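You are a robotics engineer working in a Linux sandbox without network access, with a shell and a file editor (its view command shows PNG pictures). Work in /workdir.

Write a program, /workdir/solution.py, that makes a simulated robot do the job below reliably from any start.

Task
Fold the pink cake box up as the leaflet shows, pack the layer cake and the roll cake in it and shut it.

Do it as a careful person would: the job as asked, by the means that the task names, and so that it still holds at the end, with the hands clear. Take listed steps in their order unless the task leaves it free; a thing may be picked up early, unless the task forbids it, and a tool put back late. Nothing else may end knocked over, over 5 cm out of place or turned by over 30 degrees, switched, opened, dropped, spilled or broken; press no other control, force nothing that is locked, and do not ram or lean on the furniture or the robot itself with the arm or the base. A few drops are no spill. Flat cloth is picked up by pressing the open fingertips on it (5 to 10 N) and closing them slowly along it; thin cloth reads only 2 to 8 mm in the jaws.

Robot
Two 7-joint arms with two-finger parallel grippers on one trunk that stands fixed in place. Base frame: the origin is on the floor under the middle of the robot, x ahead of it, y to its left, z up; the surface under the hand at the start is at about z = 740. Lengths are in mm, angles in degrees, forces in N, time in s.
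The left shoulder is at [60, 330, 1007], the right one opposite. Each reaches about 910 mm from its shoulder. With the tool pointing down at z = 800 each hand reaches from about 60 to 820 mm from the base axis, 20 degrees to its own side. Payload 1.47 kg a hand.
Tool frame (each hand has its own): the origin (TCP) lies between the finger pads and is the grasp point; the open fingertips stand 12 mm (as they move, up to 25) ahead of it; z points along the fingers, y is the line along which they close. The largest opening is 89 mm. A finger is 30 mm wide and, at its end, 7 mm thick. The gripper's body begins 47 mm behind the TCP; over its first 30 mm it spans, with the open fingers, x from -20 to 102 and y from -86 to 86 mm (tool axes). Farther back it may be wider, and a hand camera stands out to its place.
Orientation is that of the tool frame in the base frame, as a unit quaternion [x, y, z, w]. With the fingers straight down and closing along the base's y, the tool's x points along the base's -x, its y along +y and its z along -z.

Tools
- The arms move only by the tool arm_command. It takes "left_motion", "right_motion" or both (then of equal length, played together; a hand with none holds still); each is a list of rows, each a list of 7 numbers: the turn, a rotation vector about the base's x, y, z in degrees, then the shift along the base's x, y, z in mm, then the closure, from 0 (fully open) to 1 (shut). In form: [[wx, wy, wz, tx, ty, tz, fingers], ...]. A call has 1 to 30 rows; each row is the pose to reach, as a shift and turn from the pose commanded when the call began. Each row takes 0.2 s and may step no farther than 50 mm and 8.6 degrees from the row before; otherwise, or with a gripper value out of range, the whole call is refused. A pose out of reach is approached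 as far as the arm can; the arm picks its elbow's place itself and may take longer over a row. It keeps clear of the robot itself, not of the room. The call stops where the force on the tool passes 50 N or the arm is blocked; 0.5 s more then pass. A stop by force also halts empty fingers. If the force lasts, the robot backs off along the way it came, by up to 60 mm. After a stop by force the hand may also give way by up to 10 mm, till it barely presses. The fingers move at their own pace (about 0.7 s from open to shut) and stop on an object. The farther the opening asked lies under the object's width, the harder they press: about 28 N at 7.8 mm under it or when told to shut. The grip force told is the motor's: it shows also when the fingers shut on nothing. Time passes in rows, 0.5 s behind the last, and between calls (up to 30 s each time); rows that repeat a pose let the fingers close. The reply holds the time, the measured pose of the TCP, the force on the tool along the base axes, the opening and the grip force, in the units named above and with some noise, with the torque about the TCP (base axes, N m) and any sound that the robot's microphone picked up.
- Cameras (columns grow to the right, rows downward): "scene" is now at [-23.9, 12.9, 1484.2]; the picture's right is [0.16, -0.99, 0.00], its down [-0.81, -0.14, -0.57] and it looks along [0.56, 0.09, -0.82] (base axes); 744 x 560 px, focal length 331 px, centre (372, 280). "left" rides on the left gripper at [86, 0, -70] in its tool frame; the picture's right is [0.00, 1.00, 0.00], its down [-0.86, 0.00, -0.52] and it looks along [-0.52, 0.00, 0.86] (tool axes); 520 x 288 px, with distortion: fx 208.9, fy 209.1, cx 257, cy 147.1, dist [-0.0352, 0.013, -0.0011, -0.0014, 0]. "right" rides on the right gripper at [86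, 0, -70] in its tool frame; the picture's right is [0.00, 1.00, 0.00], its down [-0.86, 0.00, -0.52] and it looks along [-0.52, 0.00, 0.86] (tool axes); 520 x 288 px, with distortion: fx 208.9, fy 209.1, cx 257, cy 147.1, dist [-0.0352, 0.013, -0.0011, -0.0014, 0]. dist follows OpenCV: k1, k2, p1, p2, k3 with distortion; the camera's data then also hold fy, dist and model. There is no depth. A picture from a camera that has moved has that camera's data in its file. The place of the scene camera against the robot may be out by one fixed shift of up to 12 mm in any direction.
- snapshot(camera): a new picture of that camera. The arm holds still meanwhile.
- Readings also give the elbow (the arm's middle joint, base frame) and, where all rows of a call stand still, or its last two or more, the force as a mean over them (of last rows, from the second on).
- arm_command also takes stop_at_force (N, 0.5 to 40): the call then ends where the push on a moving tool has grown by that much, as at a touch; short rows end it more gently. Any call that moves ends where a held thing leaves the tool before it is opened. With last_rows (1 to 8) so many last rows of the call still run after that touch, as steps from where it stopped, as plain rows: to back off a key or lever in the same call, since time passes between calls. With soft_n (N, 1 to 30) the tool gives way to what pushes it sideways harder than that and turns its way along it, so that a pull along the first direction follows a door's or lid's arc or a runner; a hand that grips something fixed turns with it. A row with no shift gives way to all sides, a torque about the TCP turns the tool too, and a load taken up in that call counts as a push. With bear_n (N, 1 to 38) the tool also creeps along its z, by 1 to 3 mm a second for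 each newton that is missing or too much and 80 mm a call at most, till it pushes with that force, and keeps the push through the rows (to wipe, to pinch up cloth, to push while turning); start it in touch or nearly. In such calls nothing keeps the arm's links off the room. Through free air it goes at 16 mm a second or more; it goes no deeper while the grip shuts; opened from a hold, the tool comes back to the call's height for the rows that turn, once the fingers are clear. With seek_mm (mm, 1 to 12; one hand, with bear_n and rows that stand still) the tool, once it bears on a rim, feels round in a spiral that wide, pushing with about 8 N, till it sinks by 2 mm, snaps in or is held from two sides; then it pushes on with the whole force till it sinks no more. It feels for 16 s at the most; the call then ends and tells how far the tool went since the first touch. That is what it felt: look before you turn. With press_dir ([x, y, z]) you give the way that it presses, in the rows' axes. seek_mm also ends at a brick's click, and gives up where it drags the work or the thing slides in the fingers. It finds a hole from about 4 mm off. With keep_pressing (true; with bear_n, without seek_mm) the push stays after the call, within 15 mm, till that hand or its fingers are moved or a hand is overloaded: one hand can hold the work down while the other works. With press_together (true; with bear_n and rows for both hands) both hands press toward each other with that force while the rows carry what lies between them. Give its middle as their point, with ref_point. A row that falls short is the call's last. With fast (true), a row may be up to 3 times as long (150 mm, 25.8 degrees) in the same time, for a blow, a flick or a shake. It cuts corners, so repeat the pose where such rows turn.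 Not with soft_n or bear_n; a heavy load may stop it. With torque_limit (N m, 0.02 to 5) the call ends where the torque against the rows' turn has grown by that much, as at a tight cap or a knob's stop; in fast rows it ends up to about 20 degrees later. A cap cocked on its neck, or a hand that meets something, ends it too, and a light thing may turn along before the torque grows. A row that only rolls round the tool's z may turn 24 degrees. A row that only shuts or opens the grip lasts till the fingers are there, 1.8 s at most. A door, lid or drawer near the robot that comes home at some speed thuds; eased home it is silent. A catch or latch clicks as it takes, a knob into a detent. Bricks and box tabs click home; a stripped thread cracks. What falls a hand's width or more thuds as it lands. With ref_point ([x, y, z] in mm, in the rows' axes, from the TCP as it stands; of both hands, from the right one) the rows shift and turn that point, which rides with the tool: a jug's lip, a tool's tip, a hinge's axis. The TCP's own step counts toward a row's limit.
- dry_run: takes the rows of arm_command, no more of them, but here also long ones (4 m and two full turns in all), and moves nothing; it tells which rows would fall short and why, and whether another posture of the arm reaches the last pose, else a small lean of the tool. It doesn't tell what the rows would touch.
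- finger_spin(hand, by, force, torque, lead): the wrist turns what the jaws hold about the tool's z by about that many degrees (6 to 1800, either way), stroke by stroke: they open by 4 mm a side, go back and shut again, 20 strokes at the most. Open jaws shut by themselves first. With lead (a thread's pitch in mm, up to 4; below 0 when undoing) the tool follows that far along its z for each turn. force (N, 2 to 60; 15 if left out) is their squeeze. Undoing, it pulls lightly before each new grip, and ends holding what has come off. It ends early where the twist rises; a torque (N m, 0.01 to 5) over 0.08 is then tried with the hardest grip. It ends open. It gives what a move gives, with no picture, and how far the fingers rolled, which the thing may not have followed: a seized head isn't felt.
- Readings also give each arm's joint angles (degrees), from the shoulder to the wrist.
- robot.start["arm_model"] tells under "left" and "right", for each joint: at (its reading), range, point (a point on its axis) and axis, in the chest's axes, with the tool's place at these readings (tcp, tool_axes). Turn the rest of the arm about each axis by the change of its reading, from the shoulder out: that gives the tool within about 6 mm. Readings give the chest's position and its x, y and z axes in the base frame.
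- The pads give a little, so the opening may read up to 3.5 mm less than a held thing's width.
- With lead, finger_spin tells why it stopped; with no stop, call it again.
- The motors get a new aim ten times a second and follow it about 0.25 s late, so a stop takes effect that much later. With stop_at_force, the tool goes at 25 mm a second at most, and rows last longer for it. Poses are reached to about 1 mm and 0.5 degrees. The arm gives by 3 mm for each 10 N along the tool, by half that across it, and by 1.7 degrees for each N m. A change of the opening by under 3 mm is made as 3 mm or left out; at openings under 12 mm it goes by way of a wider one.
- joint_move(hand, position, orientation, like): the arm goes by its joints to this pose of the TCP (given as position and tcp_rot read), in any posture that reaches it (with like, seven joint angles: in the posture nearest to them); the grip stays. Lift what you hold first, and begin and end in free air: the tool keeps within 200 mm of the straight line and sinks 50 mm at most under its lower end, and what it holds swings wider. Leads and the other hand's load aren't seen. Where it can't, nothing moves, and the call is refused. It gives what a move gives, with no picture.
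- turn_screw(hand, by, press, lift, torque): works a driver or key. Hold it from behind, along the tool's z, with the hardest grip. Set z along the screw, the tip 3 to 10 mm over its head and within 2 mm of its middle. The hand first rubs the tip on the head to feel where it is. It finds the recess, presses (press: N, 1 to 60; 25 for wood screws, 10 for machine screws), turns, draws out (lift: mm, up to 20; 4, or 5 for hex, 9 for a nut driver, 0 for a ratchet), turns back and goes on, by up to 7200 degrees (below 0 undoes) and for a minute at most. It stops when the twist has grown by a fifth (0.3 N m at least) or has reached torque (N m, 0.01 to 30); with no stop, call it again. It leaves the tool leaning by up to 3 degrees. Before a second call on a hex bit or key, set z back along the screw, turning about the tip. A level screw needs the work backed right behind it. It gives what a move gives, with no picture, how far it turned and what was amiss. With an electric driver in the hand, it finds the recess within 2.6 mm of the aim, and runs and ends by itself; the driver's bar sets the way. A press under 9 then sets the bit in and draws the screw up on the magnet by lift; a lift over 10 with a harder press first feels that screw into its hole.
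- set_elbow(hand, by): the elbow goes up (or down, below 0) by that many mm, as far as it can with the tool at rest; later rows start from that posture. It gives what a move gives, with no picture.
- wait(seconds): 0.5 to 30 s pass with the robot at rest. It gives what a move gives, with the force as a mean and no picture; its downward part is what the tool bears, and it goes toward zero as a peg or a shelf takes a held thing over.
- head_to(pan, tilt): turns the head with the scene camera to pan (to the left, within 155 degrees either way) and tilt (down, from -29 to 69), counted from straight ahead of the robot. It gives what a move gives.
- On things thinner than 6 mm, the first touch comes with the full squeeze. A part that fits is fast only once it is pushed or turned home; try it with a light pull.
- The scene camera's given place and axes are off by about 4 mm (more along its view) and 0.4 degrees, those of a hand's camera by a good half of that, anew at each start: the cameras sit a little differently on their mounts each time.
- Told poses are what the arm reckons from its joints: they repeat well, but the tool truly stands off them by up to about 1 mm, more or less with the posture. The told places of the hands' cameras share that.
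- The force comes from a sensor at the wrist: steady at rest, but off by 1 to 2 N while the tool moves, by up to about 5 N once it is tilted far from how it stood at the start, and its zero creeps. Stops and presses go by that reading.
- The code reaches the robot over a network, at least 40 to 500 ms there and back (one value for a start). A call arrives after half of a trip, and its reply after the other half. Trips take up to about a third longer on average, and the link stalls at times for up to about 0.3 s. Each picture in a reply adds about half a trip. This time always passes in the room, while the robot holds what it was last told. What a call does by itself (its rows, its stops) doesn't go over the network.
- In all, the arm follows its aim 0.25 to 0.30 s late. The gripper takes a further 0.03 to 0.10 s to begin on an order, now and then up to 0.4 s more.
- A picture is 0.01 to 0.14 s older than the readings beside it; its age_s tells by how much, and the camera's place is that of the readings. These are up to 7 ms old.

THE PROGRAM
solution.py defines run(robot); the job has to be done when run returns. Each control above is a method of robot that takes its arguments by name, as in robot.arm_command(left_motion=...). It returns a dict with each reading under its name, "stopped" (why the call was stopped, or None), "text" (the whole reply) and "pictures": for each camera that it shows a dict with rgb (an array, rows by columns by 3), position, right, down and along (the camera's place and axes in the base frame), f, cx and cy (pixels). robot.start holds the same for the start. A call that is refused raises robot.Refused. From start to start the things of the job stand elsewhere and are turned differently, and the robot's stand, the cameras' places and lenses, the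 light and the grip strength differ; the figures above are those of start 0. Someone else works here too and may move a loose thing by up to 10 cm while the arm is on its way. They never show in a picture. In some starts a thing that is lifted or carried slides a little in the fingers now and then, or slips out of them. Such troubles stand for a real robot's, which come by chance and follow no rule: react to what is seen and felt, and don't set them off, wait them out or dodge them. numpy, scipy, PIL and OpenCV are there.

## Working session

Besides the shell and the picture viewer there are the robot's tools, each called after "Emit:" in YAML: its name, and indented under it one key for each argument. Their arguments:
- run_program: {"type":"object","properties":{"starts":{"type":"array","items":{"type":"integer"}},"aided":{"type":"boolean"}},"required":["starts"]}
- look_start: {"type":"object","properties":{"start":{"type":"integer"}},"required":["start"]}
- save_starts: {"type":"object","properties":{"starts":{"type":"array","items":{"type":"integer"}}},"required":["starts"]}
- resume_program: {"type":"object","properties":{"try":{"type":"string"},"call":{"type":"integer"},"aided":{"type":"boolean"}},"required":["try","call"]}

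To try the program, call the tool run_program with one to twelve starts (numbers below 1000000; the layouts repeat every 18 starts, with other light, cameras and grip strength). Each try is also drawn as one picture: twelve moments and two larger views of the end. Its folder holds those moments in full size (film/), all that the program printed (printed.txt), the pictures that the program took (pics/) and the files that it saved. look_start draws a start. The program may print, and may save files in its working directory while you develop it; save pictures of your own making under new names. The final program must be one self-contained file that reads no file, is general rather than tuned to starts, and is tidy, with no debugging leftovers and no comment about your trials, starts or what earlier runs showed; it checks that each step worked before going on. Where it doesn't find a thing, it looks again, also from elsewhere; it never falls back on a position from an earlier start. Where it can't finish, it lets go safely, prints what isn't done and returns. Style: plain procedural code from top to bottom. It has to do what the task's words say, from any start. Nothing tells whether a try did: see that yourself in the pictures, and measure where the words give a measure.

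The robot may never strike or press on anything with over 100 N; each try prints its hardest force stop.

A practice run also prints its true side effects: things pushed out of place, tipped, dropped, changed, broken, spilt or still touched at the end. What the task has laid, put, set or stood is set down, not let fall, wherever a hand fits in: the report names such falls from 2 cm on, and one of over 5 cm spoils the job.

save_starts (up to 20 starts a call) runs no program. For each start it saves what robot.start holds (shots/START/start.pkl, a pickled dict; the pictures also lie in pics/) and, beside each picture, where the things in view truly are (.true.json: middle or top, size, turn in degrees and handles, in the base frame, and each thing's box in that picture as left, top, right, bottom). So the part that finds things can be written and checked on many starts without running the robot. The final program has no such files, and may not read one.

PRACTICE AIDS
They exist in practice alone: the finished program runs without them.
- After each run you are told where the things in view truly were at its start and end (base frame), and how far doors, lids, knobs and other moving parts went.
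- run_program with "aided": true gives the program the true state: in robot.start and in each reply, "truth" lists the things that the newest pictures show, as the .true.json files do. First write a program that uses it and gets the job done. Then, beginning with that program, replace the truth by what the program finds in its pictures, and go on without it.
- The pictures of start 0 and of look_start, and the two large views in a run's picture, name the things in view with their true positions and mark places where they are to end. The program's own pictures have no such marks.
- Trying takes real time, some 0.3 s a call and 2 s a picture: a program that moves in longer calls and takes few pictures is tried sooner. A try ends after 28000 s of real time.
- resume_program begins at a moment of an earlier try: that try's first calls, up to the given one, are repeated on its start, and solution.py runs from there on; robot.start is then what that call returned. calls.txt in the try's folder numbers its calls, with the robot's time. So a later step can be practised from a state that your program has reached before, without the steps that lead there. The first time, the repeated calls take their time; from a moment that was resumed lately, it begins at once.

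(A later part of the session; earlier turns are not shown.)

```bash
cd /workdir && cat src/c_eyes.py src/d_find.py
```

```text
# ---------------------------------------------------------------- seeing

FINE = 3
WOOD = vec(0.26, -0.36)


def wood_hue(hues):
    wood = WOOD
    for _ in range(4):
        alike = hues[np.linalg.norm(hues - wood, axis=2) < 0.17]
        wood = np.median(alike, axis=0) if len(alike) > 400 else wood
    return wood


def develop(picture, woods):
    """A picture freed of distortion, with how much each pixel looks like each thing (-1 to 1).

    The table's hue in all pictures of this camera so far (woods) tells its colour cast.
    """
    K = vec((picture['f'], 0, picture['cx']), (0, picture.get('fy', picture['f']), picture['cy']), (0, 0, 1))
    rgb = cv2.undistort(picture['rgb'], K, vec(*picture.get('dist', (0, 0, 0, 0, 0))))
    light = np.log(cv2.GaussianBlur(rgb.astype(np.float32), (0, 0), 0.8) + 4)
    hues = light[..., ::2] - light[..., 1:2]
    woods.append(wood_hue(hues[::3, ::3]))
    red, blue = np.moveaxis(np.float32(hues + WOOD - np.median(woods, axis=0)), 2, 0)
    lit = (light[..., 0] - 3.8) / 0.3
    likeness = {
        'card': [(blue + 0.13) / 0.2, (red + 0.6 * blue - 0.12) / 0.1, (0.55 - red + blue) / 0.2, (0.68 - red) / 0.15, lit],
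        'wood': [(red - blue - 0.24) / 0.12, lit + 1],
        'layer cake': [(red + blue - 0.78) / 0.25, (blue - 0.04) / 0.1],
        'roll cake': [(-red - 0.6 * blue - 0.24) / 0.12, (-0.25 - blue) / 0.15]}
    view = {name: np.clip(np.min(tests, axis=0), -1, 1) for name, tests in likeness.items()}
    for name in CAKE_HEIGHT:
        # A cake tells neither for nor against the box, nor glare for or against a cake.
        view['card'] = np.maximum(view['card'], np.minimum(view[name], 0))
        view[name] = np.maximum(view[name], np.clip((light[..., 1] - 4.85) / 0.2, -1, 0))
    view.update(K=K, eye=vec(*picture['position']), axes=np.column_stack([picture['right'], picture['down'], picture['along']]))
    return view


def project(view, points):
    local = (points - view['eye']) @ view['axes']
    return (local[..., :2] / np.maximum(local[..., 2:], 10)) @ view['K'][:2, :2] + view['K'][:2, 2]


def sample(view, thing, points):
    pixels = project(view, points).astype(np.float32)
    return cv2.remap(view[thing], pixels[..., 0], pixels[..., 1], cv2.INTER_LINEAR, borderValue=0)


def cover_counter(view, thing, faces):
    """A function that sums the likeness under the silhouette of faces near the given ones."""
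    pixels = project(view, np.vstack(faces))
    size = view[thing].shape[::-1]
    low = np.clip(pixels.min(0) - 45, 0, np.subtract(size, 2)).astype(int)
    high = np.clip(pixels.max(0) + 45, low + 2, size).astype(int)
    patch = cv2.resize(view[thing][low[1]:high[1], low[0]:high[0]], None, fx=FINE, fy=FINE)
    ends = np.cumsum([len(face) for face in faces])[:-1]

    def cover(faces):
        corners = (project(view, np.vstack(faces)) - low + 0.5) * FINE - 0.5
        mask = np.zeros(patch.shape, np.uint8)
        for outline in np.split(np.int32(np.round(np.clip(corners, -2e4, 2e4) * 16)), ends):
            cv2.fillPoly(mask, [outline], 1, shift=4)
        count = cv2.countNonZero(mask)
        return cv2.mean(patch, mask)[0] * count / FINE ** 2, count / FINE ** 2
    return cover


def climb(worth, start, steps, halvings=5):
    """Pattern search for the highest worth, along single and paired directions."""
    best, top = vec(*start), worth(vec(*start))
    single = np.diag(vec(*steps))
    paired = [single[i] + s * single[j] for i in range(min(3, len(best))) for j in range(i + 1, len(best)) for s in (1, -1)]
    for scale in 0.5 ** np.arange(halvings + 1):
        for sweep in range(12):
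            before = top
            for direction in list(single) + (paired if sweep else []):
                for sign in (scale, -scale):
                    while (value := worth(best + sign * direction)) > top:
                        best, top = best + sign * direction, value
            if sweep and top - before < 0.5:
                break
    return best


def fit(view, thing, shape, start, steps, pull=0):
    """Fits shape(numbers) to the view; also tells the likeness under its silhouette, summed and as a mean."""
    cover = cover_counter(view, thing, shape(vec(*start)))
    best = climb(lambda numbers: cover(shape(numbers))[0] - np.sum(pull * np.abs(numbers - start)), start, steps)
    worth, pixels = cover(shape(best))
    return best, worth, worth / max(pixels, 1)


def search(view, thing, spots, guess, span, swing_by):
    """The (x, y, yaw) near a guess at which most of these spots have the thing's colour."""
    shifts = np.mgrid[-span[0]:span[0] + 1:8, -span[1]:span[1] + 1:8, 0:1].reshape(3, -1).T + vec(*guess[:2], 0)
    found = []
    for yaw in guess[2] + np.arange(-swing_by, swing_by + 1, 6):
        worth = sample(view, thing, shifts[:, None] + spots @ turn(yaw).T).sum(1)
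        found.append((worth.max(), *shifts[worth.argmax(), :2], yaw))
    return vec(*max(found)[1:])


# ---------------------------------------------------------------- finding things

CAKE_HEIGHT = {'layer cake': 34, 'roll cake': 35}
CAKE_SIZE, BOARD_SIZE, BOARD_HEIGHT = vec(140, 42), vec(180, 100), 12
WELL_SEEN = 0.2


def photograph(camera):
    view = develop(state['robot'].snapshot(camera=camera)['pictures'][camera], state['woods'].setdefault(camera, []))
    if camera == 'scene':
        correct(view, state['correction'])
    else:
        for thing in ('card', 'wood'):
            view[thing][165:, 225:295] = view[thing][225:, 190:330] = view[thing][250:] = 0
    return view


def correct(view, correction):
    view['eye'], view['axes'] = view['eye'] + correction[:3], turn(correction[3]) @ view['axes']
    return view


def card_spots(folds):
    return np.vstack([face + k * (face.mean(0) - face) for face in box_faces((0, 0, 0), folds) for k in (0.15, 0.5)])


def box_in(view, expected, span=120, swing_by=30):
    """The box's pose and folds in a view, and how well it fills its silhouette.

    The named folds are tried both as expected and as they were before; the latter must fit clearly better to win.
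    """
    names = list(expected)

    def folds(angles):
        return {**state['folds'], **dict(zip(names, angles))}

    def best_fit(angles):
        poses = [search(view, 'card', card_spots(folds(angles)), state['pose'], (span, span), swing_by), state['pose']]
        return max((fit(view, 'card', lambda numbers: box_faces(numbers[:3], folds(numbers[3:])), np.r_[pose, angles],
                        [6, 6, 2] + [16] * len(names), vec(0, 0, 0, *[0.2] * len(names))) for pose in poses),
                   key=lambda result: result[1])
    found = best_fit(list(expected.values()))
    before = best_fit([state['folds'].get(name, 0) for name in names]) if names else found
    numbers, _, filled = before if before[1] > found[1] + 60 else found
    return numbers[:3], folds(numbers[3:]), filled


def look(expected=(), span=120, swing_by=30):
    """Updates the box's pose, and the folds that are expected to have changed."""
    for _ in range(2):
        pose, folds, filled = box_in(photograph('scene'), dict(expected), span, swing_by)
        if filled > WELL_SEEN:
            state['pose'], state['folds'] = pose, folds
            return
        stand_aside()
        span, swing_by = 280, 90
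    raise RuntimeError('the box is not to be seen')


def table_edge(view, near):
    """The x of the table's front edge, where the wood ends."""
    xs, ys = np.arange(180, near[0] - 40), near[1] + np.arange(-280, 280, 4)
    points = np.stack(np.broadcast_arrays(xs[:, None], ys, TABLE), -1)
    wood = np.where(sample(view, 'card', points) > -0.5, 0, sample(view, 'wood', points))
    return xs[np.argmin(np.cumsum(wood.sum(1)))] + 3


def survey():
    """Measures the flat blank and the table's edge with a hand camera, and corrects the scene camera by it.

    Two views from opposite sides cancel the errors of the hand camera's mount.
    """
    s, poses, edges = 1 if state['pose'][1] > 40 else -1, [], []
    above = (*state['pose'][:2], 0)
    for way in (1, -1):
        play({s: [waypoint((30, 0, 240), down(), 0, above), waypoint((30, way * 15, 240), down(90 * way, 6), 0, above)]}, hold=2)
        view = photograph(HAND[s])
        poses.append(box_in(view, {})[0])
        edges.append(table_edge(view, poses[-1]))
    park(s)
    if np.linalg.norm(poses[0] - poses[1]) > 20:
        raise RuntimeError('the two views of the blank disagree')
    # Glare can hide the wood near the edge, which only ever makes the edge seem farther.
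    state['pose'], state['edge'] = np.mean(poses, 0), min(np.mean(edges), min(edges) + 4)
    state['correction'] = np.zeros(4)
    view, faces = photograph('scene'), box_faces(state['pose'], {})
    cover = cover_counter(view, 'card', faces)

    def worth(c):
        return cover([(face - view['eye'] - c[:3]) @ turn(c[3]) + view['eye'] for face in faces])[0] - 0.2 * abs(c[2])
    state['correction'] = climb(worth, np.zeros(4), (4, 4, 4, 0.3))


def cake_faces(name, place):
    """The coloured faces of a cake at (x, y, height of its underside, yaw)."""
    if name == 'layer cake':
        half, section = 67, vec((-19.5, 31), (-19.5, 34), (19.5, 34), (19.5, 31))
    else:
        half, section = 69, vec(*[(21 * c, 17.5 + 17.5 * n) for c, n in map(cos_sin, range(0, 360, 30))])
    ends = [np.c_[np.full(len(section), end), section] @ turn(place[3]).T + place[:3] for end in (-half, half)]
    return ends + [vec(ends[0][i - 1], ends[0][i], ends[1][i], ends[1][i - 1]) for i in range(len(section))]


def cake_in(view, name, guess, span, rise=0):
    """Where the view shows the cake near the guess, or None. With rise, its height is fitted too."""
    spots = np.mgrid[-60:61:20, -12:13:12, 0:1].reshape(3, -1).T + vec(0, 0, guess[2] + CAKE_HEIGHT[name] - 3)
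    x, y, yaw = search(view, name, spots, guess[[0, 1, 3]], span, 90)
    place, _, filled = fit(view, name, lambda p: cake_faces(name, p), (x, y, guess[2], yaw), (4, 4, rise, 3))
    return place if filled > WELL_SEEN else None


def find_cake(name):
    """Looks over the whole table with the scene camera, then with the hands' cameras."""
    stand_aside()
    guess = vec(600, 0, TABLE + BOARD_HEIGHT, 0)
    place = cake_in(photograph('scene'), name, guess, (350, 650))
    for s in HAND:
        if place is None:
            play({s: [(vec(520, s * 400, 1080), down(0, 25), 0)]}, hold=2)
            place = cake_in(photograph(HAND[s]), name, guess, (350, 650))
    if place is None:
        raise RuntimeError('the %s is not to be seen' % name)
    return place


def gap(points, place, size):
    """Least distance from the points to a rectangle at (x, y, height, yaw); below 0 inside it."""
    out = np.abs((points[:, :2] - place[:2]) @ turn(place[3])[:2, :2]) - size / 2
    return np.min(np.linalg.norm(np.maximum(out, 0), axis=1) + np.minimum(out.max(1), 0))


def area(u_from, u_to, v_from, v_to):
    return np.mgrid[u_from:u_to:30j, v_from:v_to:50j].reshape(2, -1).T


BLANK = np.vstack([np.linspace(panel[3][i - 1], panel[3][i], 12) for panel in PANELS.values() for i in range(len(panel[3]))])


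def placed(points, pose):
    return points @ turn(pose[2])[:2, :2].T + pose[:2]


def in_box_frame(point):
    return (point[:2] - state['pose'][:2]) @ turn(state['pose'][2])[:2, :2]


def room(pose, card=BLANK, hands=BLANK):
    """How far the card keeps from the boards, and the hands' low reach from the cakes on them."""
    return min(min(gap(placed(card, pose), board, BOARD_SIZE), gap(placed(hands, pose), board, CAKE_SIZE))
               for board in state['boards'].values())


def roomy_pose(xs, y, leeway, card=BLANK, hands=BLANK):
    """A square pose with room to work in, at the farthest of these x and as near to y as can be."""
    return max((vec(x, y + aside, 0) for x in xs for aside in range(-leeway, leeway + 1, 6)),
               key=lambda pose: min(room(pose, card, hands), 22) + 0.03 * pose[0] - 0.1 * abs(pose[1] - y))
```

```bash
cd /workdir && cat src/e_steps.py
```

```text
# ---------------------------------------------------------------- laying the blank out

def push_board(s, name, direction, distance):
    """Pushes a board along one of its axes with two fingertips."""
    board = state['boards'][name]
    half = np.abs(direction @ turn(board[3])[:, :2]) @ BOARD_SIZE / 2
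    yaw = s * ((s * np.degrees(np.arctan2(direction[1], direction[0])) + 135) % 180 - 135)
    start = vec(*board[:2], 5) - direction * (half + 28)
    poses = [start + (0, 0, 110), start, start + direction * (12.5 + distance), start + direction * distance,
             start + direction * distance + (0, 0, 110)]
    goals = [waypoint(tip, down(yaw), 55, (0, 0, 0)) for tip in poses]
    play({s: goals[:1]})
    play({s: goals[1:]}, mm=10)


def uncover(name):
    """Pushes a board that lies on the blank off it, the shortest way, while the other hand holds the blank."""
    board, outline = state['boards'][name], placed(BLANK, state['pose'])
    s = 1 if board[1] > state['pose'][1] else -1
    directions = [turn(board[3] + quarter)[:, 0] for quarter in (0, 90, 180, 270)]
    distance, direction = next((d, way) for d in range(4, 400, 4) for way in directions
                               if gap(outline, board + np.r_[way * d, 0], BOARD_SIZE) > 8)
    path(-s, [((0, -s * 20, 60), down(), 0)])
    press(-s, 0, -s * 20, down(), 0, 6)
    push_board(s, name, direction, distance)
    state['pushes'].append((s, name, direction, distance))
    shift(-s, vec(0, 0, 80))
    state['boards'][name] = find_cake(name)


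def overhang(v):
    """How far the front wall juts over the table's edge, all across a finger at v."""
    return state['edge'] - placed(vec((-121.5, v - 8), (-121.5, v + 8)), state['pose'])[:, 0].max()


def lifting_place():
    """The v at which the front wall juts out best for a finger to get under it."""
    return min((-70, -55, -40, -25, 25, 40, 55, 70), key=lambda v: abs(overhang(v) - 24) + 0.05 * abs(abs(v) - 50))


def drag():
    """Strokes the blank toward the table's edge with light fingertips, of whose way it follows about half."""
    pose, way = state['pose'], np.clip(max(overhang(50), overhang(-50)) - 24, -70, 40)
    move = max((vec(way, aside, 0) for aside in range(-40, 41, 4)),
               key=lambda move: sum(min(room(pose + share * move), 10) for share in (0.2, 0.5, 1.2)) - 0.05 * abs(move[1]))
    path(-1, [((70, 0, 60), down(), 89)])
    press(-1, 70, 0, down(), 89, 1.5)
    position, R, _ = state[-1]
    play({-1: [(position + 2 * move, R, 89)]}, mm=12)
    shift(-1, vec(0, 0, 50))


# ---------------------------------------------------------------- front and back

def raise_front():
    """Folds the overhanging front wall from below, far past upright because it springs back."""
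    v = lifting_place()
    wrist_y = placed(vec(-270, v), state['pose'])[1]
    s, R = 1 if wrist_y < 0 else -1, down(0, 35, np.interp(wrist_y, (-190, -70, 70, 190), (-25, 0, 0, 25)))

    def under(angle, reach, depth=0):
        c, n = cos_sin(angle)
        return vec(-63.6 - reach * c, v, reach * n) + depth * R[:, 2] - 15.5 * R[:, 0], R
    path(-s, [((45, 0.6 * v, 60), lean(0, 10, -s * 10))])
    press(-s, 45, 0.6 * v, lean(0, 10, -s * 10), 0, 9)
    swing(s, waypoint((-150, v, 100), R))
    path(s, [under(0, 65, -30), under(0, 65, 18), under(0, 60, 18)], mm=20)
    path(s, [under(t, 59, 18) for t in range(5, 51, 5)] + [under(t, 43) for t in np.linspace(58, 148, 16)])
    call('wait', seconds=20)
    path(s, [under(110, 46), under(75, 50), ((-100, v, 80), R), ((-110, s * 110, 130), down())])
    shift(-s, vec(0, 0, 100))


def front_pose(s, h, opening=0, u=-63.6):
    return vec(u, s * 35, h), down(-s * 90), opening


def pinch_front(s):
    path(s, [front_pose(s, 110, 49, -73), front_pose(s, 30, 49, -73)])
    path(s, [front_pose(s, 30, 27, -66), front_pose(s, 31)], hold=3)
    holds(s, 1, 3.5, 'the front wall')


def holds(s, least, most, what):
    if not least < reading(s, 'gripper_width') < most:
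        raise RuntimeError('the %s hand does not hold %s' % (HAND[s], what))


def carry(s, pose):
    state['pose'] = pose
    path(s, [front_pose(s, 31.5)], mm=25, deg=5, hold=1, loaded=True)
    holds(s, 1, 3.5, 'the front wall')


def release_front(s):
    path(s, [front_pose(s, 30.5), front_pose(s, 31, 44, -66)], hold=2)
    path(s, [front_pose(s, 110, 44, -68)])


def move_box(pose):
    pinch_front(-1)
    carry(-1, pose)
    release_front(-1)


def behind_lid(s, angle, v=71):
    """Shut fingers reaching in from the side, under the tuck flap as lid and back wall turn up together."""
    c, n = cos_sin(angle)
    gap_under = 20 * abs(c) + 10 * n
    tip = vec(63.6 + 208 * c + gap_under * n, s * v, 208 * n - gap_under * c - np.interp(angle, (60, 100), (11, 0)))
    return tip, down(-s * np.interp(angle, (30, 70), (100, 90)), 50)


def lift_lid(pose):
    """Tips the blank over the table's edge, so that the other hand gets under the lid and can bend it up."""
    def tipped(angle, opening=0, back=0):
        tip, R, _ = front_pose(-1, 31)
        return rot((0, -1, 0), angle) @ (tip - R[:, 2] * back), rot((0, -1, 0), angle) @ R, opening
    pinch_front(-1)
    carry(-1, pose)
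    tip, R = vec(274, 58, 25), down(-102, 68)
    swing(1, waypoint(tip + (0, 60, 110), R))
    path(-1, [tipped(t) for t in (4, 8, 12, 15, 18)], hold=1, loaded=True)
    holds(-1, 1, 3.5, 'the front wall')
    path(1, [(tip + (10, 60, 50), R), (tip + (9, 45, 8), R), (tip, R)], mm=20)
    path(-1, [tipped(t) for t in (15, 13, 11.5)], hold=1)
    path(-1, [tipped(11.5, 36)], hold=2)
    path(-1, [tipped(11.5, 36, 60), ((10, -10, 85), lean(90, -20)), ((30, -10, 25), lean(90, -20))])
    path(-1, [((30, -10, -3), lean(90, -20))], mm=6)
    path(1, [behind_lid(1, t) for t in (*range(25, 97, 5), 85, 70, 55, 40, 28)]
         + [behind_lid(1, 28, 125), behind_lid(1, 50, 200)])
    shift(-1, vec(0, 0, 110))


def hold_side(s):
    """Presses a flat side wall onto the table with open fingers."""
    R = lean(s * 90, 0, s * 14)
    path(s, [((0, s * 205, 90), R, 89)])
    press(s, 0, s * 188, R, 89, 4.5)


def raise_back():
    hold_side(-1)
    path(1, [behind_lid(1, 50, 200), behind_lid(1, 20, 130), behind_lid(1, 20)])
    path(1, [behind_lid(1, t) for t in range(25, 151, 5)])
    call('wait', seconds=25)
    path(1, [behind_lid(1, t) for t in (135, 120, 105, 90, 75, 62)] + [behind_lid(1, 62, 200)])
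    shift(-1, vec(0, 0, 110))


def against(name, folds, u, v, R, half=(15.5, 10)):
    """Shut fingertips that touch the outside of a panel at this point of it."""
    point, axes = on_panel(name, folds, u, v)
    return point - axes[:, 2] * (1 + np.abs(axes[:, 2] @ R[:, :2]) @ half), R


def fold_ears(s):
    """Folds the ears of both walls right over, so that they spring back to a little inside the side's line."""
    def ear(wall, angle):
        name = '%s %s ear' % (HAND[s], wall)
        if wall == 'back':
            R, leaning, u = lean(s * 20, np.interp(angle, (0, 90), (-15, -30)), s * 52), (78, 86, 80, 70), 87.6
        else:
            R, leaning, u = lean(-s * 60, 0, s * 10), (78, 88, 84, 74), -87.6
        return against(name, {wall: np.interp(angle, (0, 30, 90, 160), leaning), name: angle}, u, s * 133.4, R)
    hold_side(-s)
    for wall, ways_in, ways_out in (('back', ((20, 70, 80), (20, 40, 28), (20, 0, 0)), ((-35, 0, 10), (-60, 20, 55))),
                                    ('front', ((-20, 0, 75), (-20, 0, 0)), ((25, 0, 10), (25, 0, 60)))):
        tip, R = ear(wall, 0)
        path(s, [(tip + vec(*way) * (1, s, 1), R) for way in ways_in] + [ear(wall, t) for t in range(0, 171, 10)])
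        call('wait', seconds=2)
        tip, R = ear(wall, 170)
        path(s, [(tip + vec(*way) * (1, s, 1), R) for way in ways_out])
    path(s, [((-60, s * 170, 110), R)])
    shift(-s, vec(0, 0, 110))


# ---------------------------------------------------------------- the side walls

def beside(s, corner, slant, opening=0):
    """Jaws across side s, slanting outward; corner is the (v, h) of the outer fingertip's pad."""
    c, n = cos_sin(slant)
    R = rot((-s, 0, 0), slant) @ lean(0, -np.interp(slant, (40, 65), (13, 0)))
    return vec(-32, s * (corner[0] - opening / 2 * c), corner[1] + opening / 2 * n), R, opening


def tipped_up(v, h, tilt):
    """Where a point gets to when the box is tipped about its far bottom edge."""
    c, n = cos_sin(tilt)
    return vec(-95.8 + (v + 95.8) * c - h * n, (v + 95.8) * n + h * c)


def under_side(s, v, h, tilt):
    return beside(s, tipped_up(v, h, tilt) + 7 * vec(*cos_sin(70)) * (1, -1), 70)


def rolling(s, angle):
    """One finger stays outside the wall while the other takes the inner wall over its top.

    It pushes close to the two creases at first, so that the outer one of them gives way before the inner one.
    """
    reach = np.interp(angle, (50, 90, 115, 140, 155), (22, 17, 17, 36, 48))
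    c, n = cos_sin(angle)
    inner = vec(np.interp(angle, (0, 90, 180), (96.8, 93, 90)) - reach * n, np.interp(angle, (0, 90, 180), (59, 60, 59)) + reach * c)
    outer = vec(97.5, min(46, inner[1]))
    across = inner - outer
    return beside(s, outer, np.degrees(np.arctan2(across[1], -across[0])), np.linalg.norm(across))


def roll_inner_wall(s):
    """Rolls the raised wall's inner half over the ears and seats its tabs. True if it then stands firm."""
    path(s, [beside(s, (98, 46), 80, opening) for opening in (0, 17, 34, 34)])
    path(s, [rolling(s, t) for t in range(15, 146, 5)])
    call('wait', seconds=10)
    path(s, [rolling(s, t) for t in (150, 155, 160)])
    path(s, [beside(s, (93.5, 13), 0)], hold=4)
    path(s, [beside(s, (98, 14), 0, 10)], hold=5)
    path(s, [beside(s, (105, 16), 0, 24)], hold=3)
    path(s, [beside(s, (105, 72), 0, 24), beside(s, (93, 72), 0)], hold=2)
    unloaded = reading(s, 'force')[2]
    path(s, [beside(s, (93, 64), 0), beside(s, (93, 57.5), 0)], mm=4, hold=8)
    firm = reading(s, 'force')[2] > unloaded + 5
    path(s, [beside(s, (93, 110), 0), beside(s, (200, 130), 0)])
    return firm


def fold_side(s):
    """Raises a side wall and rolls it over the ears.

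    The other hand holds the far side, by its ears or by its finished wall, and tips the box
    so that the fingers get under the flat wall.
    """
    walled, side = -s in state['walled'], HAND[s]

    def clamp(h, opening=0, tilt=0, v=93.4):
        v, h = tipped_up(-v, h + (22.2 if walled else 2.2), tilt)
        return vec(4, s * v, h), rot((s, 0, 0), tilt) @ lean(s * 180, -8), opening

    def outside(angle, reach, tilt=0):
        c, n = cos_sin(angle)
        return under_side(s, 95.8 + reach * c + n, 1 + reach * n - c, tilt)
    tip, R, opening = clamp(4, 36, v=94)
    way_in = [(tip + (-70, -s * 20, 120), down(s * 90), opening)] + [
        (tip + offset, R, opening) for offset in ((-40, 0, 100), (-8, 0, 60), (0, 0, 4))]
    aside = ((0, s * 230, 165), down(-s * 45, 30))
    path(-s, way_in)
    if not walled:
        path(-s, [(tip - (0, 0, 4), R, opening)], mm=3)
        path(s, [aside, behind_lid(s, 58, 200)] + [behind_lid(s, t) for t in (58, 65, 75, 85, 89, 92)])
    path(-s, [clamp(1.5, 26), clamp(2.5, 16), clamp(3)], hold=3)
    holds(-s, *((5, 8) if walled else (1, 3.5)), 'the far side')
    if not walled:
        path(s, [behind_lid(s, 80), behind_lid(s, 70), behind_lid(s, 70, 200), aside])

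    path(s, [beside(s, (250, 120), 50), under_side(s, 240, -18, 12)])
    path(-s, [clamp(3.5, 0, 12)], mm=10, deg=3, hold=1, loaded=True)
    path(s, [under_side(s, v, h, 12) for v, h in ((203, -14), (200, 0), (192, 24), (176, 42), (155, 48))], mm=15)
    stages = ((45, 62, 9), (55, 52, 5), (65, 48, 2), (72, 47, 0), (80, 47, 0), (90, 47, 0))
    play({-s: [waypoint(*clamp(3.5 if tilt else 2.5, 0, tilt)) for _, _, tilt in stages],
          s: [waypoint(*outside(*stage)) for stage in stages]}, mm=6, deg=2)
    state['folds'].update({side + ' outer': 50, side + ' top': 40, side + ' inner': 55})
    for again in (False, True, True):
        if again:
            path(s, [beside(s, (200, 90), 50)] + [outside(t, 47) for t in (25, 45, 60, 72, 80, 90)], mm=15)
        if roll_inner_wall(s):
            state['walled'].add(s)
            break
    path(-s, [clamp(8, 40, v=94)], hold=2)
    path(-s, way_in[2::-1])


# ---------------------------------------------------------------- the lid's flaps

def fold_tuck():
    """Creases the tuck flap only a little past square: its spring is what keeps the lid shut."""
    def grip(angle, opening=0, out=0):
        point, axes = on_panel('tuck', {'back': 90, 'tuck': angle}, 272.7, -66)
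        z = unit(vec(0, 1, 0) - 0.2 * axes[:, 0])
        x = unit(z * (axes[:, 0] @ z) - axes[:, 0])
        return point - z * out, np.column_stack([x, np.cross(z, x), z]), opening
    pinch_front(1)
    path(-1, [((20, -220, 220), lean(0, 0, -70), 44), grip(0, 44, 130), grip(0, 44, 60), grip(0, 44)])
    path(-1, [grip(0)], hold=3)
    holds(-1, 1, 3.5, 'the tuck flap')
    path(-1, [grip(t) for t in (*range(5, 101, 5), *range(95, 59, -5))])
    path(-1, [grip(60, 36)], hold=2)
    path(-1, [grip(60, 36, 110), ((40, -220, 190), lean(0, 0, -60))])
    release_front(1)


def fold_wing(s):
    """Folds a wing of the lid right over, so that it springs back to square."""
    name = HAND[s] + ' wing'

    def wing(angle):
        folds = {'back': np.interp(angle, (60, 160), (90, 86.5)), 'lid': np.interp(angle, (0, 20, 90, 160), (0, 8, 0, -6)), name: angle}
        return against(name, folds, 163, s * 119.5, lean(s * 20, np.interp(angle, (0, 90), (0, -30)), s * 52))
    pinch_front(-s)
    tip, R = wing(0)
    path(s, [(tip + (20, s * 80, 40), R), (tip + (20, 0, 0), R)] + [wing(t) for t in range(0, 171, 10)])
    call('wait', seconds=10)
    tip, R = wing(170)
    path(s, [(tip + (-35, 0, 0), R), (tip + (-65, s * 15, 5), R), ((-30, s * 200, 140), R)])
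    release_front(-s)


# ---------------------------------------------------------------- the cakes

GRIP_OPENING = {'layer cake': 35.3, 'roll cake': 36}
TIPS_ABOVE_FOOT = {'layer cake': 9, 'roll cake': 13}


def grasp(s, name, place):
    """Comes down on a cake, looking again on the way, and grips it too gently to dent it."""
    def over(height, opening):
        return waypoint((*place[:2], height), down(s * ((s * place[3] + 135) % 180 - 135)), opening, (0, 0, 0))
    height = 135
    for _ in range(6):
        play({s: [over(height, 70)]}, hold=2)
        seen = cake_in(photograph(HAND[s]), name, place, (130, 130), 3)
        if seen is None:
            raise RuntimeError('the hand camera does not show the ' + name)
        steady, place = np.linalg.norm(seen[:2] - place[:2]) < 7, seen
        if steady and height == 66:
            break
        height = 66 if steady or height == 135 else 135
    else:
        raise RuntimeError('the %s does not stay in place' % name)
    play({s: [over(56, 64)]})
    play({s: [over(20, 64), over(3, 64)]}, mm=6, stop_at_force=2.5)
    if tips_height(s) > BOARD_HEIGHT + 12:
        raise RuntimeError('the fingers came down on top of the ' + name)
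    foot, opening = BOARD_HEIGHT if tips_height(s) > 6 else 0, GRIP_OPENING[name]
    for _ in range(3):
        play({s: [over(foot + TIPS_ABOVE_FOOT[name], 47)]}, hold=3)
        play({s: [over(foot + TIPS_ABOVE_FOOT[name] + 0.5, opening)]}, hold=4)
        if reading(s, 'gripper_force') > 1.9:
            return
        opening -= 2
    raise RuntimeError('the fingers do not feel the ' + name)


def hold_offset(s, name):
    """How far the held cake lies off the fingers' middle, along the tool's x."""
    position, R = measured(s)
    guess = vec(*position[:2], TABLE + tips_height(s) - TIPS_ABOVE_FOOT[name], np.degrees(np.arctan2(R[1, 0], R[0, 0])))
    seen = cake_in(photograph(HAND[s]), name, guess, (40, 40))
    if not holds_cake(s):
        raise RuntimeError('the %s is not in the fingers' % name)
    return 0 if seen is None else (seen[:3] - position) @ R[:, 0]


def stow(s, name, u):
    """Takes a lifted cake round the lid's wing, lowers it into the box and lets go."""
    R, floor = down(-s * 90), 2.5 + TIPS_ABOVE_FOOT[name]

    def carry_by(*stops, **options):
        return path(s, [((u, v, floor + up), R, state[s][2]) for u, v, up in stops], loaded=True, **options)
    u_now, v_now = in_box_frame(measured(s)[0])
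    carry_by((u_now, s * max(abs(v_now), 215), 40), (-60, s * 215, 40), mm=25, deg=7, hold=1)
    pose, _, filled = box_in(photograph('scene'), {})
    if filled < WELL_SEEN:
        raise RuntimeError('the box is not to be seen')
    state['pose'], v = pose, s * hold_offset(s, name)
    carry_by((-66, s * 200, 82), (-66, v, 82), (-26, v, 80), (-22, v, 64), mm=22, hold=1)
    carry_by((u - 2, v, 40), (u, v, 20), (u, v, 0), mm=15, stop_at_force=5)
    if tips_height(s) > floor + 10:
        raise RuntimeError('something is in the way of the ' + name)
    shift(s, vec(0, 0, 0), 44, hold=3)
    path(s, [((u, v, 46), R, 44)], mm=12)
    path(s, [((-24, v, 70), R, 44), ((-66, v, 100), R), ((-66, s * 150, 130), R)])


def pack(name, u):
    """Sets a cake down across the box, or else back where it was."""
    place = find_cake(name)
    s = 1 if place[1] > state['pose'][1] else -1
    grasp(s, name, place)
    home, R, opening = state[s]
    try:
        shift(s, vec(0, 0, 30), mm=10, loaded=True)
        stow(s, name, u)
    except RuntimeError:
        if holds_cake(s):
            u_now, v_now = in_box_frame(measured(s)[0])
            way_out = ((u_now - 6, v_now), (-66, v_now), (-66, s * 215)) if abs(v_now) < 200 else ()
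            path(s, [((*stop, 96), down(-s * 90), opening) for stop in way_out], mm=22, loaded=True)
            play({s: [(home + (0, 0, up), R, opening) for up in (40, 20, 0)]}, mm=20, hold=1, loaded=True)
        raise


def push_cake_back(name):
    """Pushes a cake to the back of the box, where the lid leaves the hand no room to set it down.

    The right hand bears on a side wall meanwhile. The left fingers feel their way down past the front wall.
    """
    v, R = in_box_frame(state['packed'][name])[1], down(90)
    path(-1, [beside(-1, (200, 130), 50), beside(-1, (85, 76), 62)])
    if not path(-1, [beside(-1, (85, 52), 62)], stop_at_force=3):
        raise RuntimeError('the side wall was not felt')
    shift(-1, vec(0, 0, -2))
    path(1, [((-66, 150, 120), R), ((-66, v, 100), R), ((-42, v, 70), R), ((-42, v, 52), R)], mm=25)
    if all(path(1, [((u, v, 47), R), ((u, v, 27), R)], stop_at_force=4) for u in range(-50, -37, 3)):
        raise RuntimeError('there is no room for the fingers before the ' + name)
    path(1, [((-34, v, 27), R), ((14, v, 24), lean(90, -14)), ((4, v, 27), lean(90, -14))], mm=8)
    path(1, [((-24, v, 70), R), ((-66, v, 100), R), ((-66, 150, 130), R)])
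    path(-1, [beside(-1, (90, 80), 62), beside(-1, (200, 130), 50)])


# ---------------------------------------------------------------- shutting

def tuck_in(s):
    """One hand swings the tuck flap in past the front wall while the other rolls the lid down."""
    R = lean(-s * 90, -55)

    def on_tuck(lid, tuck, reach=36):
        return against('tuck', {'back': 90, 'lid': lid, 'tuck': tuck}, 245.7 + reach, 0, R, (15.5, 7))

    def on_lid(lid, back=0):
        """The fingers stand behind the hinge and stop the box from sliding; their knuckle holds the lid."""
        c, n = cos_sin(lid - 32)
        return vec(64.6 + back + 18 * n + 11 * c, 0, 59.5 - 18 * c + 11 * n), lean(s * 90, 32 - lid)
    swing(s, waypoint((-140, 0, 230), R))
    path(s, [((-140, 0, 70), R), ((-110, 0, 40), R), ((-73, 0, 32), R)], mm=30)
    path(-s, [((130, -s * 190, 110), down(s * 90)), ((130, -s * 120, 50), down(s * 90)), on_lid(32, 54)])
    path(-s, [on_lid(t) for t in (32, 40, 48, 55)], mm=8, deg=3)
    path(s, [((-135, 0, 60), R), ((-135, 0, 160), R), on_tuck(55, 0)])
    path(s, [on_tuck(55, t) for t in range(20, 115, 4)], mm=4)
    stages = ((60, 114), (64, 114), (68, 112, 30), (72, 104, 22), (76, 60, 22))
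    play({-s: [waypoint(*on_lid(stage[0])) for stage in stages], s: [waypoint(*on_tuck(*stage)) for stage in stages]}, mm=3, deg=1.5)
    path(s, [((-135, 0, 60), R)])
    path(-s, [on_lid(84)], deg=2)
    shift(-s, vec(0, 0, 50))
    path(-s, [((60, -s * 60, 170), down(s * 90))])
    path(s, [((-140, 0, 230), R)])
    swing(s, park_pose(s))


def shut_lid():
    """Tucks the flap in unless it is in, then holds the lid home for a while so that its crease sets."""
    s = 1 if state['pose'][1] < 0 else -1
    if not folded('lid', 66):
        tuck_in(s)
    path(-s, [((-45, 0, 150), down(s * 90)), ((-45, 0, 85), down(s * 90))])
    path(-s, [((-45, 0, 56), down(s * 90))], mm=3, stop_at_force=10)
    call('wait', seconds=10)
    shift(-s, vec(0, 0, 110))
```

```bash
cd /workdir && cat src/f_run.py src/dev.py xg0.py xg.py rs.py
```

```text
# ---------------------------------------------------------------- the job

def attempt(what, step, arguments, done, expected=(), tries=3):
    """Does a step, looks at the box and does the step again until done() holds."""
    state['task'] = what
    for _ in range(tries):
        try:
            step(*arguments)
            park(*HAND)
        except (RuntimeError, state['robot'].Refused) as trouble:
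            print('Trouble while trying to %s: %s' % (what, trouble))
            retreat()
        look(expected)
        if done():
            return
    raise RuntimeError('it did not work in %d tries' % tries)


def folded(name, least, most=180):
    return least <= state['folds'].get(name, 0) <= most


def near(pose, mm, degrees):
    return bool(np.all(np.abs(state['pose'] - pose) <= (*np.broadcast_to(mm, 2), degrees)))


def juts_out():
    return 17 < overhang(lifting_place()) < max(32, state['edge'] - 215)


def ears_folded(s):
    """Seen from the robot an ear lies before other card, so the hand's camera checks from the side."""
    names = HAND[s] + ' front ear', HAND[s] + ' back ear'
    state['folds'][names[0]] = 0
    state['folds'][names[0]] = box_in(photograph(HAND[s]), {names[0]: 92}, 16, 0)[1][names[0]]
    return all(folded(name, 70, 125) for name in names)


def lay_out():
    """Finds everything, frees the blank and drags it until its front wall overhangs the table."""
    call('head_to', pan=0, tilt=57)
    stand_aside()
    look(span=280, swing_by=90)
    attempt('measure the blank', survey, (), lambda: 'edge' in state)
    state['boards'] = {name: find_cake(name) for name in CAKE_HEIGHT}
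    for name in CAKE_HEIGHT:
        def clear():
            return gap(placed(BLANK, state['pose']), state['boards'][name], BOARD_SIZE) > -4
        if not clear():
            attempt('push the board off the blank', uncover, (name,), clear)
    if not juts_out():
        attempt('drag the blank to the edge', drag, (), juts_out, tries=10)


def fold_box():
    attempt('raise the front wall', raise_front, (), lambda: folded('front', 60, 110), {'front': 83})
    pose = roomy_pose([state['edge'] + 2], 0, 90, hands=area(232, 365, 0, 262))
    attempt('lift the lid', lift_lid, (pose,), lambda: folded('back', 22), {'back': 34, 'lid': 0})
    pose = roomy_pose(np.maximum(state['edge'] + 72, np.arange(360, 421, 10)), 0, 12, area(-65, 65, -216, 216),
                      np.vstack([area(-124, 120, -312, 312), area(-92, 72, -396, 396), area(232, 300, 50, 200)]))
    attempt('move the box off the edge', move_box, (pose,), lambda: near(pose, 20, 5), {'back': 34})
    attempt('raise the back wall', raise_back, (), lambda: folded('back', 72, 100), {'back': 81, 'lid': 0})
    for s, side in HAND.items():
        ears = {side + ' front ear': 92, side + ' back ear': 90}
        attempt('fold the %s ears' % side, fold_ears, (s,), lambda: ears_folded(s),
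                {**ears, 'back': 75, 'front': 68})
    attempt('straighten the front wall', move_box, (pose,), lambda: near(pose, 20, 5), {'front': 87, 'back': 75})
    for s, side in HAND.items():
        wall = {side + ' outer': 90, side + ' top': 90, side + ' inner': 90, side + ' front ear': 90, side + ' back ear': 90}
        attempt('fold the %s wall' % side, fold_side, (s,),
                lambda: s in state['walled'] and folded(side + ' outer', 80), {**wall, 'back': 89})
    pose = roomy_pose([max(state['edge'] + 115, 450)], 0, 60, area(-65, 80, -140, 140), area(-130, 120, -200, 200))
    attempt('move the box back', move_box, (pose,), lambda: near(pose, 20, 5), {'back': 89})
    attempt('fold the tuck flap', fold_tuck, (), lambda: folded('tuck', 30), {'tuck': 49, 'back': 87, 'lid': 0})
    for s, side in HAND.items():
        attempt('fold the %s wing' % side, fold_wing, (s,), lambda: folded(side + ' wing', 87),
                {side + ' wing': 90, 'back': 84, 'lid': -2})


def packed(name, least_u, most_u):
    """Whether the cake lies across the box, with its middle within these bounds."""
    x, y, yaw = state['pose']
    seen = cake_in(photograph('scene'), name, vec(x, y, TABLE + 2, yaw + 90), (64, 40))
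    if seen is None:
        return False
    state['packed'][name] = seen
    u, v = in_box_frame(seen)
    return least_u < u < most_u and abs(v) < 26 and abs((seen[3] - yaw) % 180 - 90) < 20


def lid_shut():
    """Seen from above a lid that stands ajar looks shut, so a hand's camera checks from the side."""
    path(1, [((-22, 230, 50), lean(0, 0, 55))], hold=2)
    view = photograph('left')
    park(1)

    def folds(lid):
        return {**state['folds'], 'lid': lid, 'tuck': np.interp(lid, (62, 72), (55, 90))}
    fits = [fit(view, 'card', lambda numbers: box_faces(numbers[:3], folds(numbers[3])), (*state['pose'], lid),
                (4, 4, 1, 6), vec(2, 2, 2, 0.5)) for lid in (90, 75, 50, 20)]
    numbers, _, filled = max(fits, key=lambda found: found[1])
    state['folds'] = folds(numbers[3])
    look()
    return filled > WELL_SEEN and folded('lid', 85)


def pack_and_shut():
    for s, name, direction, distance in state['pushes'][::-1]:
        if distance > 25:
            attempt('push the board back', push_board, (s, name, -direction, distance), lambda: True)
    attempt('pack the layer cake', pack, ('layer cake', -10), lambda: packed('layer cake', -45, 52), tries=5)
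    attempt('push the layer cake back', push_cake_back, ('layer cake',), lambda: packed('layer cake', 34, 52))
    attempt('pack the roll cake', pack, ('roll cake', -19), lambda: packed('roll cake', -45, 5), tries=5)
    attempt('shut the lid', shut_lid, (), lid_shut, {'lid': 85, 'tuck': 90, 'back': 90}, tries=5)


def run(robot):
    state.clear()
    state.update(robot=robot, reading=robot.start, task='find the things', pose=vec(480, 0, 0), folds={},
                 correction=np.zeros(4), pushes=[], walled=set(), woods={}, packed={})
    for s in HAND:
        state[s] = (*measured(s), 89)
    try:
        lay_out()
        fold_box()
        pack_and_shut()
        print('The box is folded, packed and shut.')
    except (RuntimeError, robot.Refused) as trouble:
        print('Not done: could not %s (%s); the steps after it are left undone.' % (state['task'], trouble))
        retreat()


# ---- practice overlay
import json, pickle, builtins, time
np.set_printoptions(precision=1, suppress=True, linewidth=200)
LOG = []
def print(*a, **k):
    text = ' '.join(map(str, a))
    open('dev.txt', 'a').write(text + '\n')
    if LOUD or text.startswith(('Trouble', 'Not', 'The', 'FAIL', 'done')): builtins.print(text[:170])
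LOUD = False
NAMES = {'front wall': 'front', 'back wall': 'back', 'lid': 'lid', 'tuck flap': 'tuck'}
for _s in ('left', 'right'):
    NAMES.update({_s + ' ' + a: _s + ' ' + b for a, b in (('front ear', 'front ear'), ('back ear', 'back ear'), ('lid wing', 'wing'), ('outer wall', 'outer'), ('wall top', 'top'), ('inner wall', 'inner'))})
TRUE = {'folds': {}}
def short(k): return ''.join(w[0] for w in k.split()).upper() if ' ' in k else k
_call = call
def call(control, **a):
    r = _call(control, **a)
    if r.get('stopped') and 'as much as' not in r['stopped']: print('   [stop]', state['task'], r['stopped'][:110])
    if 'short' in r['text']: print('   [short]', state['task'], control, [re.findall(r'[^\n]*short[^\n]*', r['text'])[0][:230]], [np.round(r[h + '_position']).tolist() for h in HAND.values() if h + '_motion' in a])
    return r
class Spy:
    def __init__(self, robot): self.robot = robot
    def __getattr__(self, k): return getattr(self.robot, k)
    def snapshot(self, **a):
        r = self.robot.snapshot(**a)
        t = r.get('truth') or []
        t = t.get('things', t) if isinstance(t, dict) else t
        T = {x['name'].replace('pink cake box ', ''): x for x in t}
        TRUE['folds'] = {NAMES[k]: v['now'] for k, v in T.items() if k in NAMES}
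        if 'pink cake box' in T:
            b = T['pink cake box']; TRUE['pose'] = vec(*b['centre'][:2], (b['yaw'] + 270) % 360 - 180); TRUE['tilt'] = b['tilt']
        for k in CAKE_HEIGHT:
            if k in T: TRUE[k] = vec(*T[k]['centre'][:2], T[k]['foot_top_z'][0], T[k]['yaw'])
        LOG.append(pickle.loads(pickle.dumps(dict(task=state['task'], camera=a['camera'], true=TRUE, time=state['reading']['time_s'], state={k: v for k, v in state.items() if k not in ('robot', 'reading')}))))
        pickle.dump(LOG, open('log.pkl', 'wb'))
        return r
_run = run
def run(robot): _run(Spy(robot))
_look = look
def look(expected=(), **k):
    _look(expected, **k)
    LOG[-1]['expected'] = dict(expected); LOG[-1]['after'] = dict(pose=state['pose'].copy(), folds=dict(state['folds'])); pickle.dump(LOG, open('log.pkl', 'wb'))
    if 'pose' in TRUE:
        print('%4d' % state['reading']['time_s'], state['task'][:18], TRUE['pose'], 'err', state['pose'] - TRUE['pose'], ' '.join('%s=%.0f/%.0f' % (short(n), TRUE['folds'].get(n, np.nan), state['folds'][n]) for n in dict(expected)))
        if USE_TRUTH and 'edge' in state: state['pose'] = TRUE['pose'].copy(); state['folds'].update({**dict(expected), **TRUE['folds']})
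    else: print('%4d' % state['reading']['time_s'], state['task'][:18], state['pose'], ' '.join('%s=%.0f' % (short(n), state['folds'][n]) for n in dict(expected)))
_survey = survey
def survey():
    _survey(); print('     survey', state['pose'] - TRUE.get('pose', 0), 'edge %.1f' % state['edge'], 'corr', state['correction'])
_cake_in = cake_in
def cake_in(view, name, *a):
    p = _cake_in(view, name, *a)
    if name in TRUE:
        e = None if p is None else p - TRUE[name]
        if e is not None: e[3] = (e[3] + 90) % 180 - 90
        print('     ', LOG[-1]['camera'], name[:5], TRUE[name], 'err', e)
    return p
_ears = ears_folded
def ears_folded(s):
    ok = _ears(s); print('      front ear by hand %.0f' % state['folds'][HAND[s] + ' front ear']); return ok

_grasp = grasp
def grasp(s, name, place):
    f = reading(s, 'gripper_force'); _grasp(s, name, place); print('      grip %.1f at %.1f/%.1f tips %.1f (shut %.0f)' % (reading(s, 'gripper_force'), reading(s, 'gripper_width'), state[s][2], tips_height(s), f))

def resume(robot, run_name, time_s, openings=(0, 0)):
    L = pickle.load(open('/workdir/runs/%s/log.pkl' % run_name, 'rb'))
    l = [l for l in L if l['time'] <= time_s + 0.5][-1]
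    state.clear(); state.update(l['state']); state.update(robot=Spy(robot), reading=robot.start)
    for s, o in zip(HAND, openings): state[s] = (*measured(s), o)
def trace(pictures=()):
    global call
    inner = call
    def call(control, **a):
        r = inner(control, **a); out = '%5.1f %s' % (r['time_s'], control[:3])
        for s, h in HAND.items():
            p, R = measured(s); B = turn(state['pose'][2]); w = r[h + '_gripper_width']
            tip = (p + R[:, 2] * tip_ahead(w) - (*state['pose'][:2], TABLE)) @ B
            if h + '_motion' in a or control != 'arm_command':
                e = ''
                if h + '_motion' in a:
                    m = a[h + '_motion'][-1]; e = 'e%s r%.1f' % ((p - state[s][0] - m[3:6]).round(1), np.degrees(np.linalg.norm(rotation_between(Rotation.from_rotvec(np.radians(m[:3])).as_matrix() @ state[s][1], R))))
                out += ' | %s %s w%.1f %s q%s' % (h[0], tip.round(), w, e, np.round(r[h + '_joint angles']).astype(int).tolist())
            out += ' F%s%s' % (h[0], np.round(r[h + '_force']).astype(int).tolist())
        t = r.get('truth') or []; t = t.get('things', t) if isinstance(t, dict) else t
        print(out, ' '.join('%s=%.0f' % (short(NAMES[x['name'][14:]]), x['now']) for x in t if x['name'][14:] in NAMES and NAMES[x['name'][14:]] in pictures))
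        return r
def angles(names=None):
    t = state['reading'].get('truth') or []; t = t.get('things', t) if isinstance(t, dict) else t
    d = {NAMES[x['name'][14:]]: x['now'] for x in t if x['name'][14:] in NAMES}
    b = [x for x in t if x['name'] == 'pink cake box']
    return ' '.join('%s=%.0f' % (short(k), d[k]) for k in sorted(d) if names is None or k in names) + (' box%s t%s' % (b[0]['centre'], b[0]['tilt']) if b else '')
def step(s, pose, names=None, **k):
    path(s, [pose], **k); p, R = measured(s)
    print(np.round(pose[0][1:]), 'o%.0f/%.1f' % (pose[2] if len(pose) > 2 else 0, reading(s, 'gripper_width')), 'e', (p - state[s][0])[1:], 'F', np.round(reading(s, 'force')), angles(names))

def say(w, s=1, names=None):
    print('      ', w, 'w %.1f' % reading(s, 'gripper_width'), np.round(reading(s, 'force')), angles(names or [HAND[s] + k for k in (' top', ' inner', ' back ear', ' front ear', ' outer')] + ['front']))
_ls = lid_shut
def lid_shut():
    ok = _ls(); t = LOG[-2]['true']['folds']; print('   side view: lid %.1f' % state['folds']['lid'], ok, 'true', t.get('lid'), t.get('tuck'), t.get('front')); return ok
def lay_out(): call('head_to', pan=0, tilt=57); stand_aside()
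def fold_box(): pass
def raw(s, rows, **k):
    r = _call('arm_command', **{HAND[s] + '_motion': [[0, 0, 0, 0, 0, z, 1 - o / 89] for o, z in rows]}, **k)
    return 'S%s ' % re.search(r'row (\d+)', r['stopped']).group(1) if r['stopped'] else ''
def at_cake(s, name, depth):
    photograph('scene'); T = TRUE[name].copy()
    def goal(above, along=0):
        yaw = s * ((s * T[3] + 135) % 180 - 135)
        return waypoint(vec(*T[:2], 12 + CAKE_HEIGHT[name] + above) + turn(yaw) @ vec(along, 0, 0), down(yaw), 40, (0, 0, 0))[:2]
    play({s: [(*goal(60), 64)]}, hold=2)
    return goal
def wf(s): return '%.1f/%.1f' % (reading(s, 'gripper_width'), reading(s, 'gripper_force'))
def rawv(s, rows):
    r = _call('arm_command', **{HAND[s] + '_motion': [[0, 0, 0, 0, 0, z, 1 - o / 89] for o, z in rows]})
    return 'S' + re.search(r'row (\d+)', r['stopped']).group(1) if r['stopped'] else ''
def trial_series(s, name, depth, ways, rounds, adapt=True):
    rng = np.random.default_rng(int(abs(state['reading']['right_position'][0] * 10))); goal = at_cake(s, name, depth); w0 = 42.0; out = []
    for n in range(rounds):
      for k, way in ways.items():
        call('wait', seconds=0.5); t = state['reading']['truth']; t = t.get('things', t) if isinstance(t, dict) else t
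        c = next(x for x in t if x['name'] == name); yaw = s * ((s * c['yaw'] + 135) % 180 - 135)
        P = vec(*c['centre'][:2], 12 + CAKE_HEIGHT[name] - depth) + turn(yaw) @ vec(0, rng.uniform(-1.5, 1.5), 0)
        p, R, _ = waypoint(P, down(yaw + rng.uniform(-1.5, 1.5)), 40, (0, 0, 0))
        play({s: [(p, R, 50)]}, hold=2, mm=25)
        S, w = way(s, w0); resync(s)
        S += rawv(s, [(w, 5), (w, 10), (w, 15)] + [(w, 15)] * 4).lower(); ws = []
        for j in range(3):
            ws.append((reading(s, 'gripper_width'), reading(s, 'gripper_force')))
            if j < 2: S += rawv(s, [(w, 0)]).lower()
        t = state['reading']['truth']; t = t.get('things', t) if isinstance(t, dict) else t
        up = next(x for x in t if x['name'] == name)['centre'][2] - c['centre'][2]
        W, F = np.mean(ws, 0); est = W + F / 0.6
        out.append('%s%s%s:%.1f/%.0f' % (k, S, '' if up > 11 else '!', F, est))
        if adapt and est < w0 - 1.6: w0 = est + 0.5
        resync(s); _call('arm_command', **{HAND[s] + '_motion': [[0, 0, 0, *((p - state[s][0]) * f).tolist(), 1 - w / 89] for f in (0.4, 0.7, 0.95)]})
        raw(s, [(50, 0)]); resync(s); state[s] = (*state[s][:2], 50)
      if w0 < 31: break
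    print(name, ' '.join(out))
    shift(s, vec(0, 0, 80), 56)
exec(open('/workdir/xg0.py').read())
print = builtins.print
def cake_true(name):
    t = state['reading']['truth']; t = t.get('things', t) if isinstance(t, dict) else t
    return next(x for x in t if x['name'] == name)
def fz(s): return np.round(np.array(reading(s, 'force')) - state['f0'], 2)
def pack_and_shut():
  for s, name in ((1, 'layer cake'), (-1, 'roll cake')):
    for w, depth in ((35.3, 30), (37, 30), (38, 30), (39, 30), (40, 30), (38, 22), (38, 15)):
        goal = at_cake(s, name, 0)
        play({s: [(*goal(-depth), 56)]}, hold=2, mm=25); call('wait', seconds=2); state['f0'] = np.array(reading(s, 'force'))
        S = rawv(s, [(w, 0)] * 8); out = '%s %.1f d%d %s %s:' % (name[:4], w, depth, S, wf(s)); resync(s); state[s] = (*state[s][:2], w)
        S = rawv(s, [(w, k) for k in (2, 5, 9, 14, 20)]); resync(s)
        for dt in (1, 3, 6, 10):
            call('wait', seconds=dt); c = cake_true(name); out += ' | %s %s W%.2f z%d t%d' % (S, wf(s), fz(s)[2], c['centre'][2] - 769, c['tilt']); S = ''
        print(out)
        rawv(s, [(w, -k) for k in (5, 10, 15, 18)]); resync(s); play({s: [(*goal(-depth + 2), 56)]}, hold=3); play({s: [(*goal(30), 56)]})
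  stand_aside(); call('head_to', pan=150, tilt=-20); photograph('scene')
"""rs.py RUN 'first task' ['task to stop at'] [extra.py]: builds solution.py to resume a run at a task"""
import sys, pickle, os
run, first = sys.argv[1:3]; last = sys.argv[3] if len(sys.argv) > 3 else ''
L = pickle.load(open(f'runs/{run}/log.pkl', 'rb'))
k = next((i for i, l in enumerate(L) if l['task'] == first), len(L)) - 1
t = L[k]['time']
calls = [l.split() for l in open(f'runs/{run}/calls.txt') if l[0].isdigit() or l.strip()[:1].isdigit()]
n = next(int(c[0]) for c in calls if c[3] == 'snapshot' and float(c[1]) >= t - 0.05)
open('tmp/resume.py', 'w').write(f'''
_attempt = attempt
class Enough(Exception): pass
def attempt(what, *a, **k):
    if what == {first!r}: SKIP.clear()
    if what == {last!r}: raise Enough
    if not SKIP: _attempt(what, *a, **k)
SKIP = [1]; LOUD = True
def run(robot):
    L = pickle.load(open('/workdir/runs/{run}/log.pkl', 'rb'))[:{k + 1}]; LOG.extend(L)
    state.clear(); state.update(L[-1]['state']); state.update(robot=Spy(robot), reading=robot.start)
    state.setdefault('woods', {{}}); state.setdefault('packed', {{}})
    if 'after' in L[-1]: state.update(L[-1]['after'])
    else: state['pose'] = L[-1]['true']['pose']; state['folds'].update(L[-1].get('expected', {{}}))
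    if 'push the layer' in {first!r}: packed('layer cake', 0, 0)
    try:
        fold_box(); pack_and_shut(); print('done')
    except Enough: pass
    except RuntimeError as e: print('FAILED', state['task'], e); retreat()
''' + (open(sys.argv[4]).read() if len(sys.argv) > 4 else ''))
os.system('./build.sh False tmp/resume.py'); print('call', n, 't', t, 'after', L[k]['task'])
```

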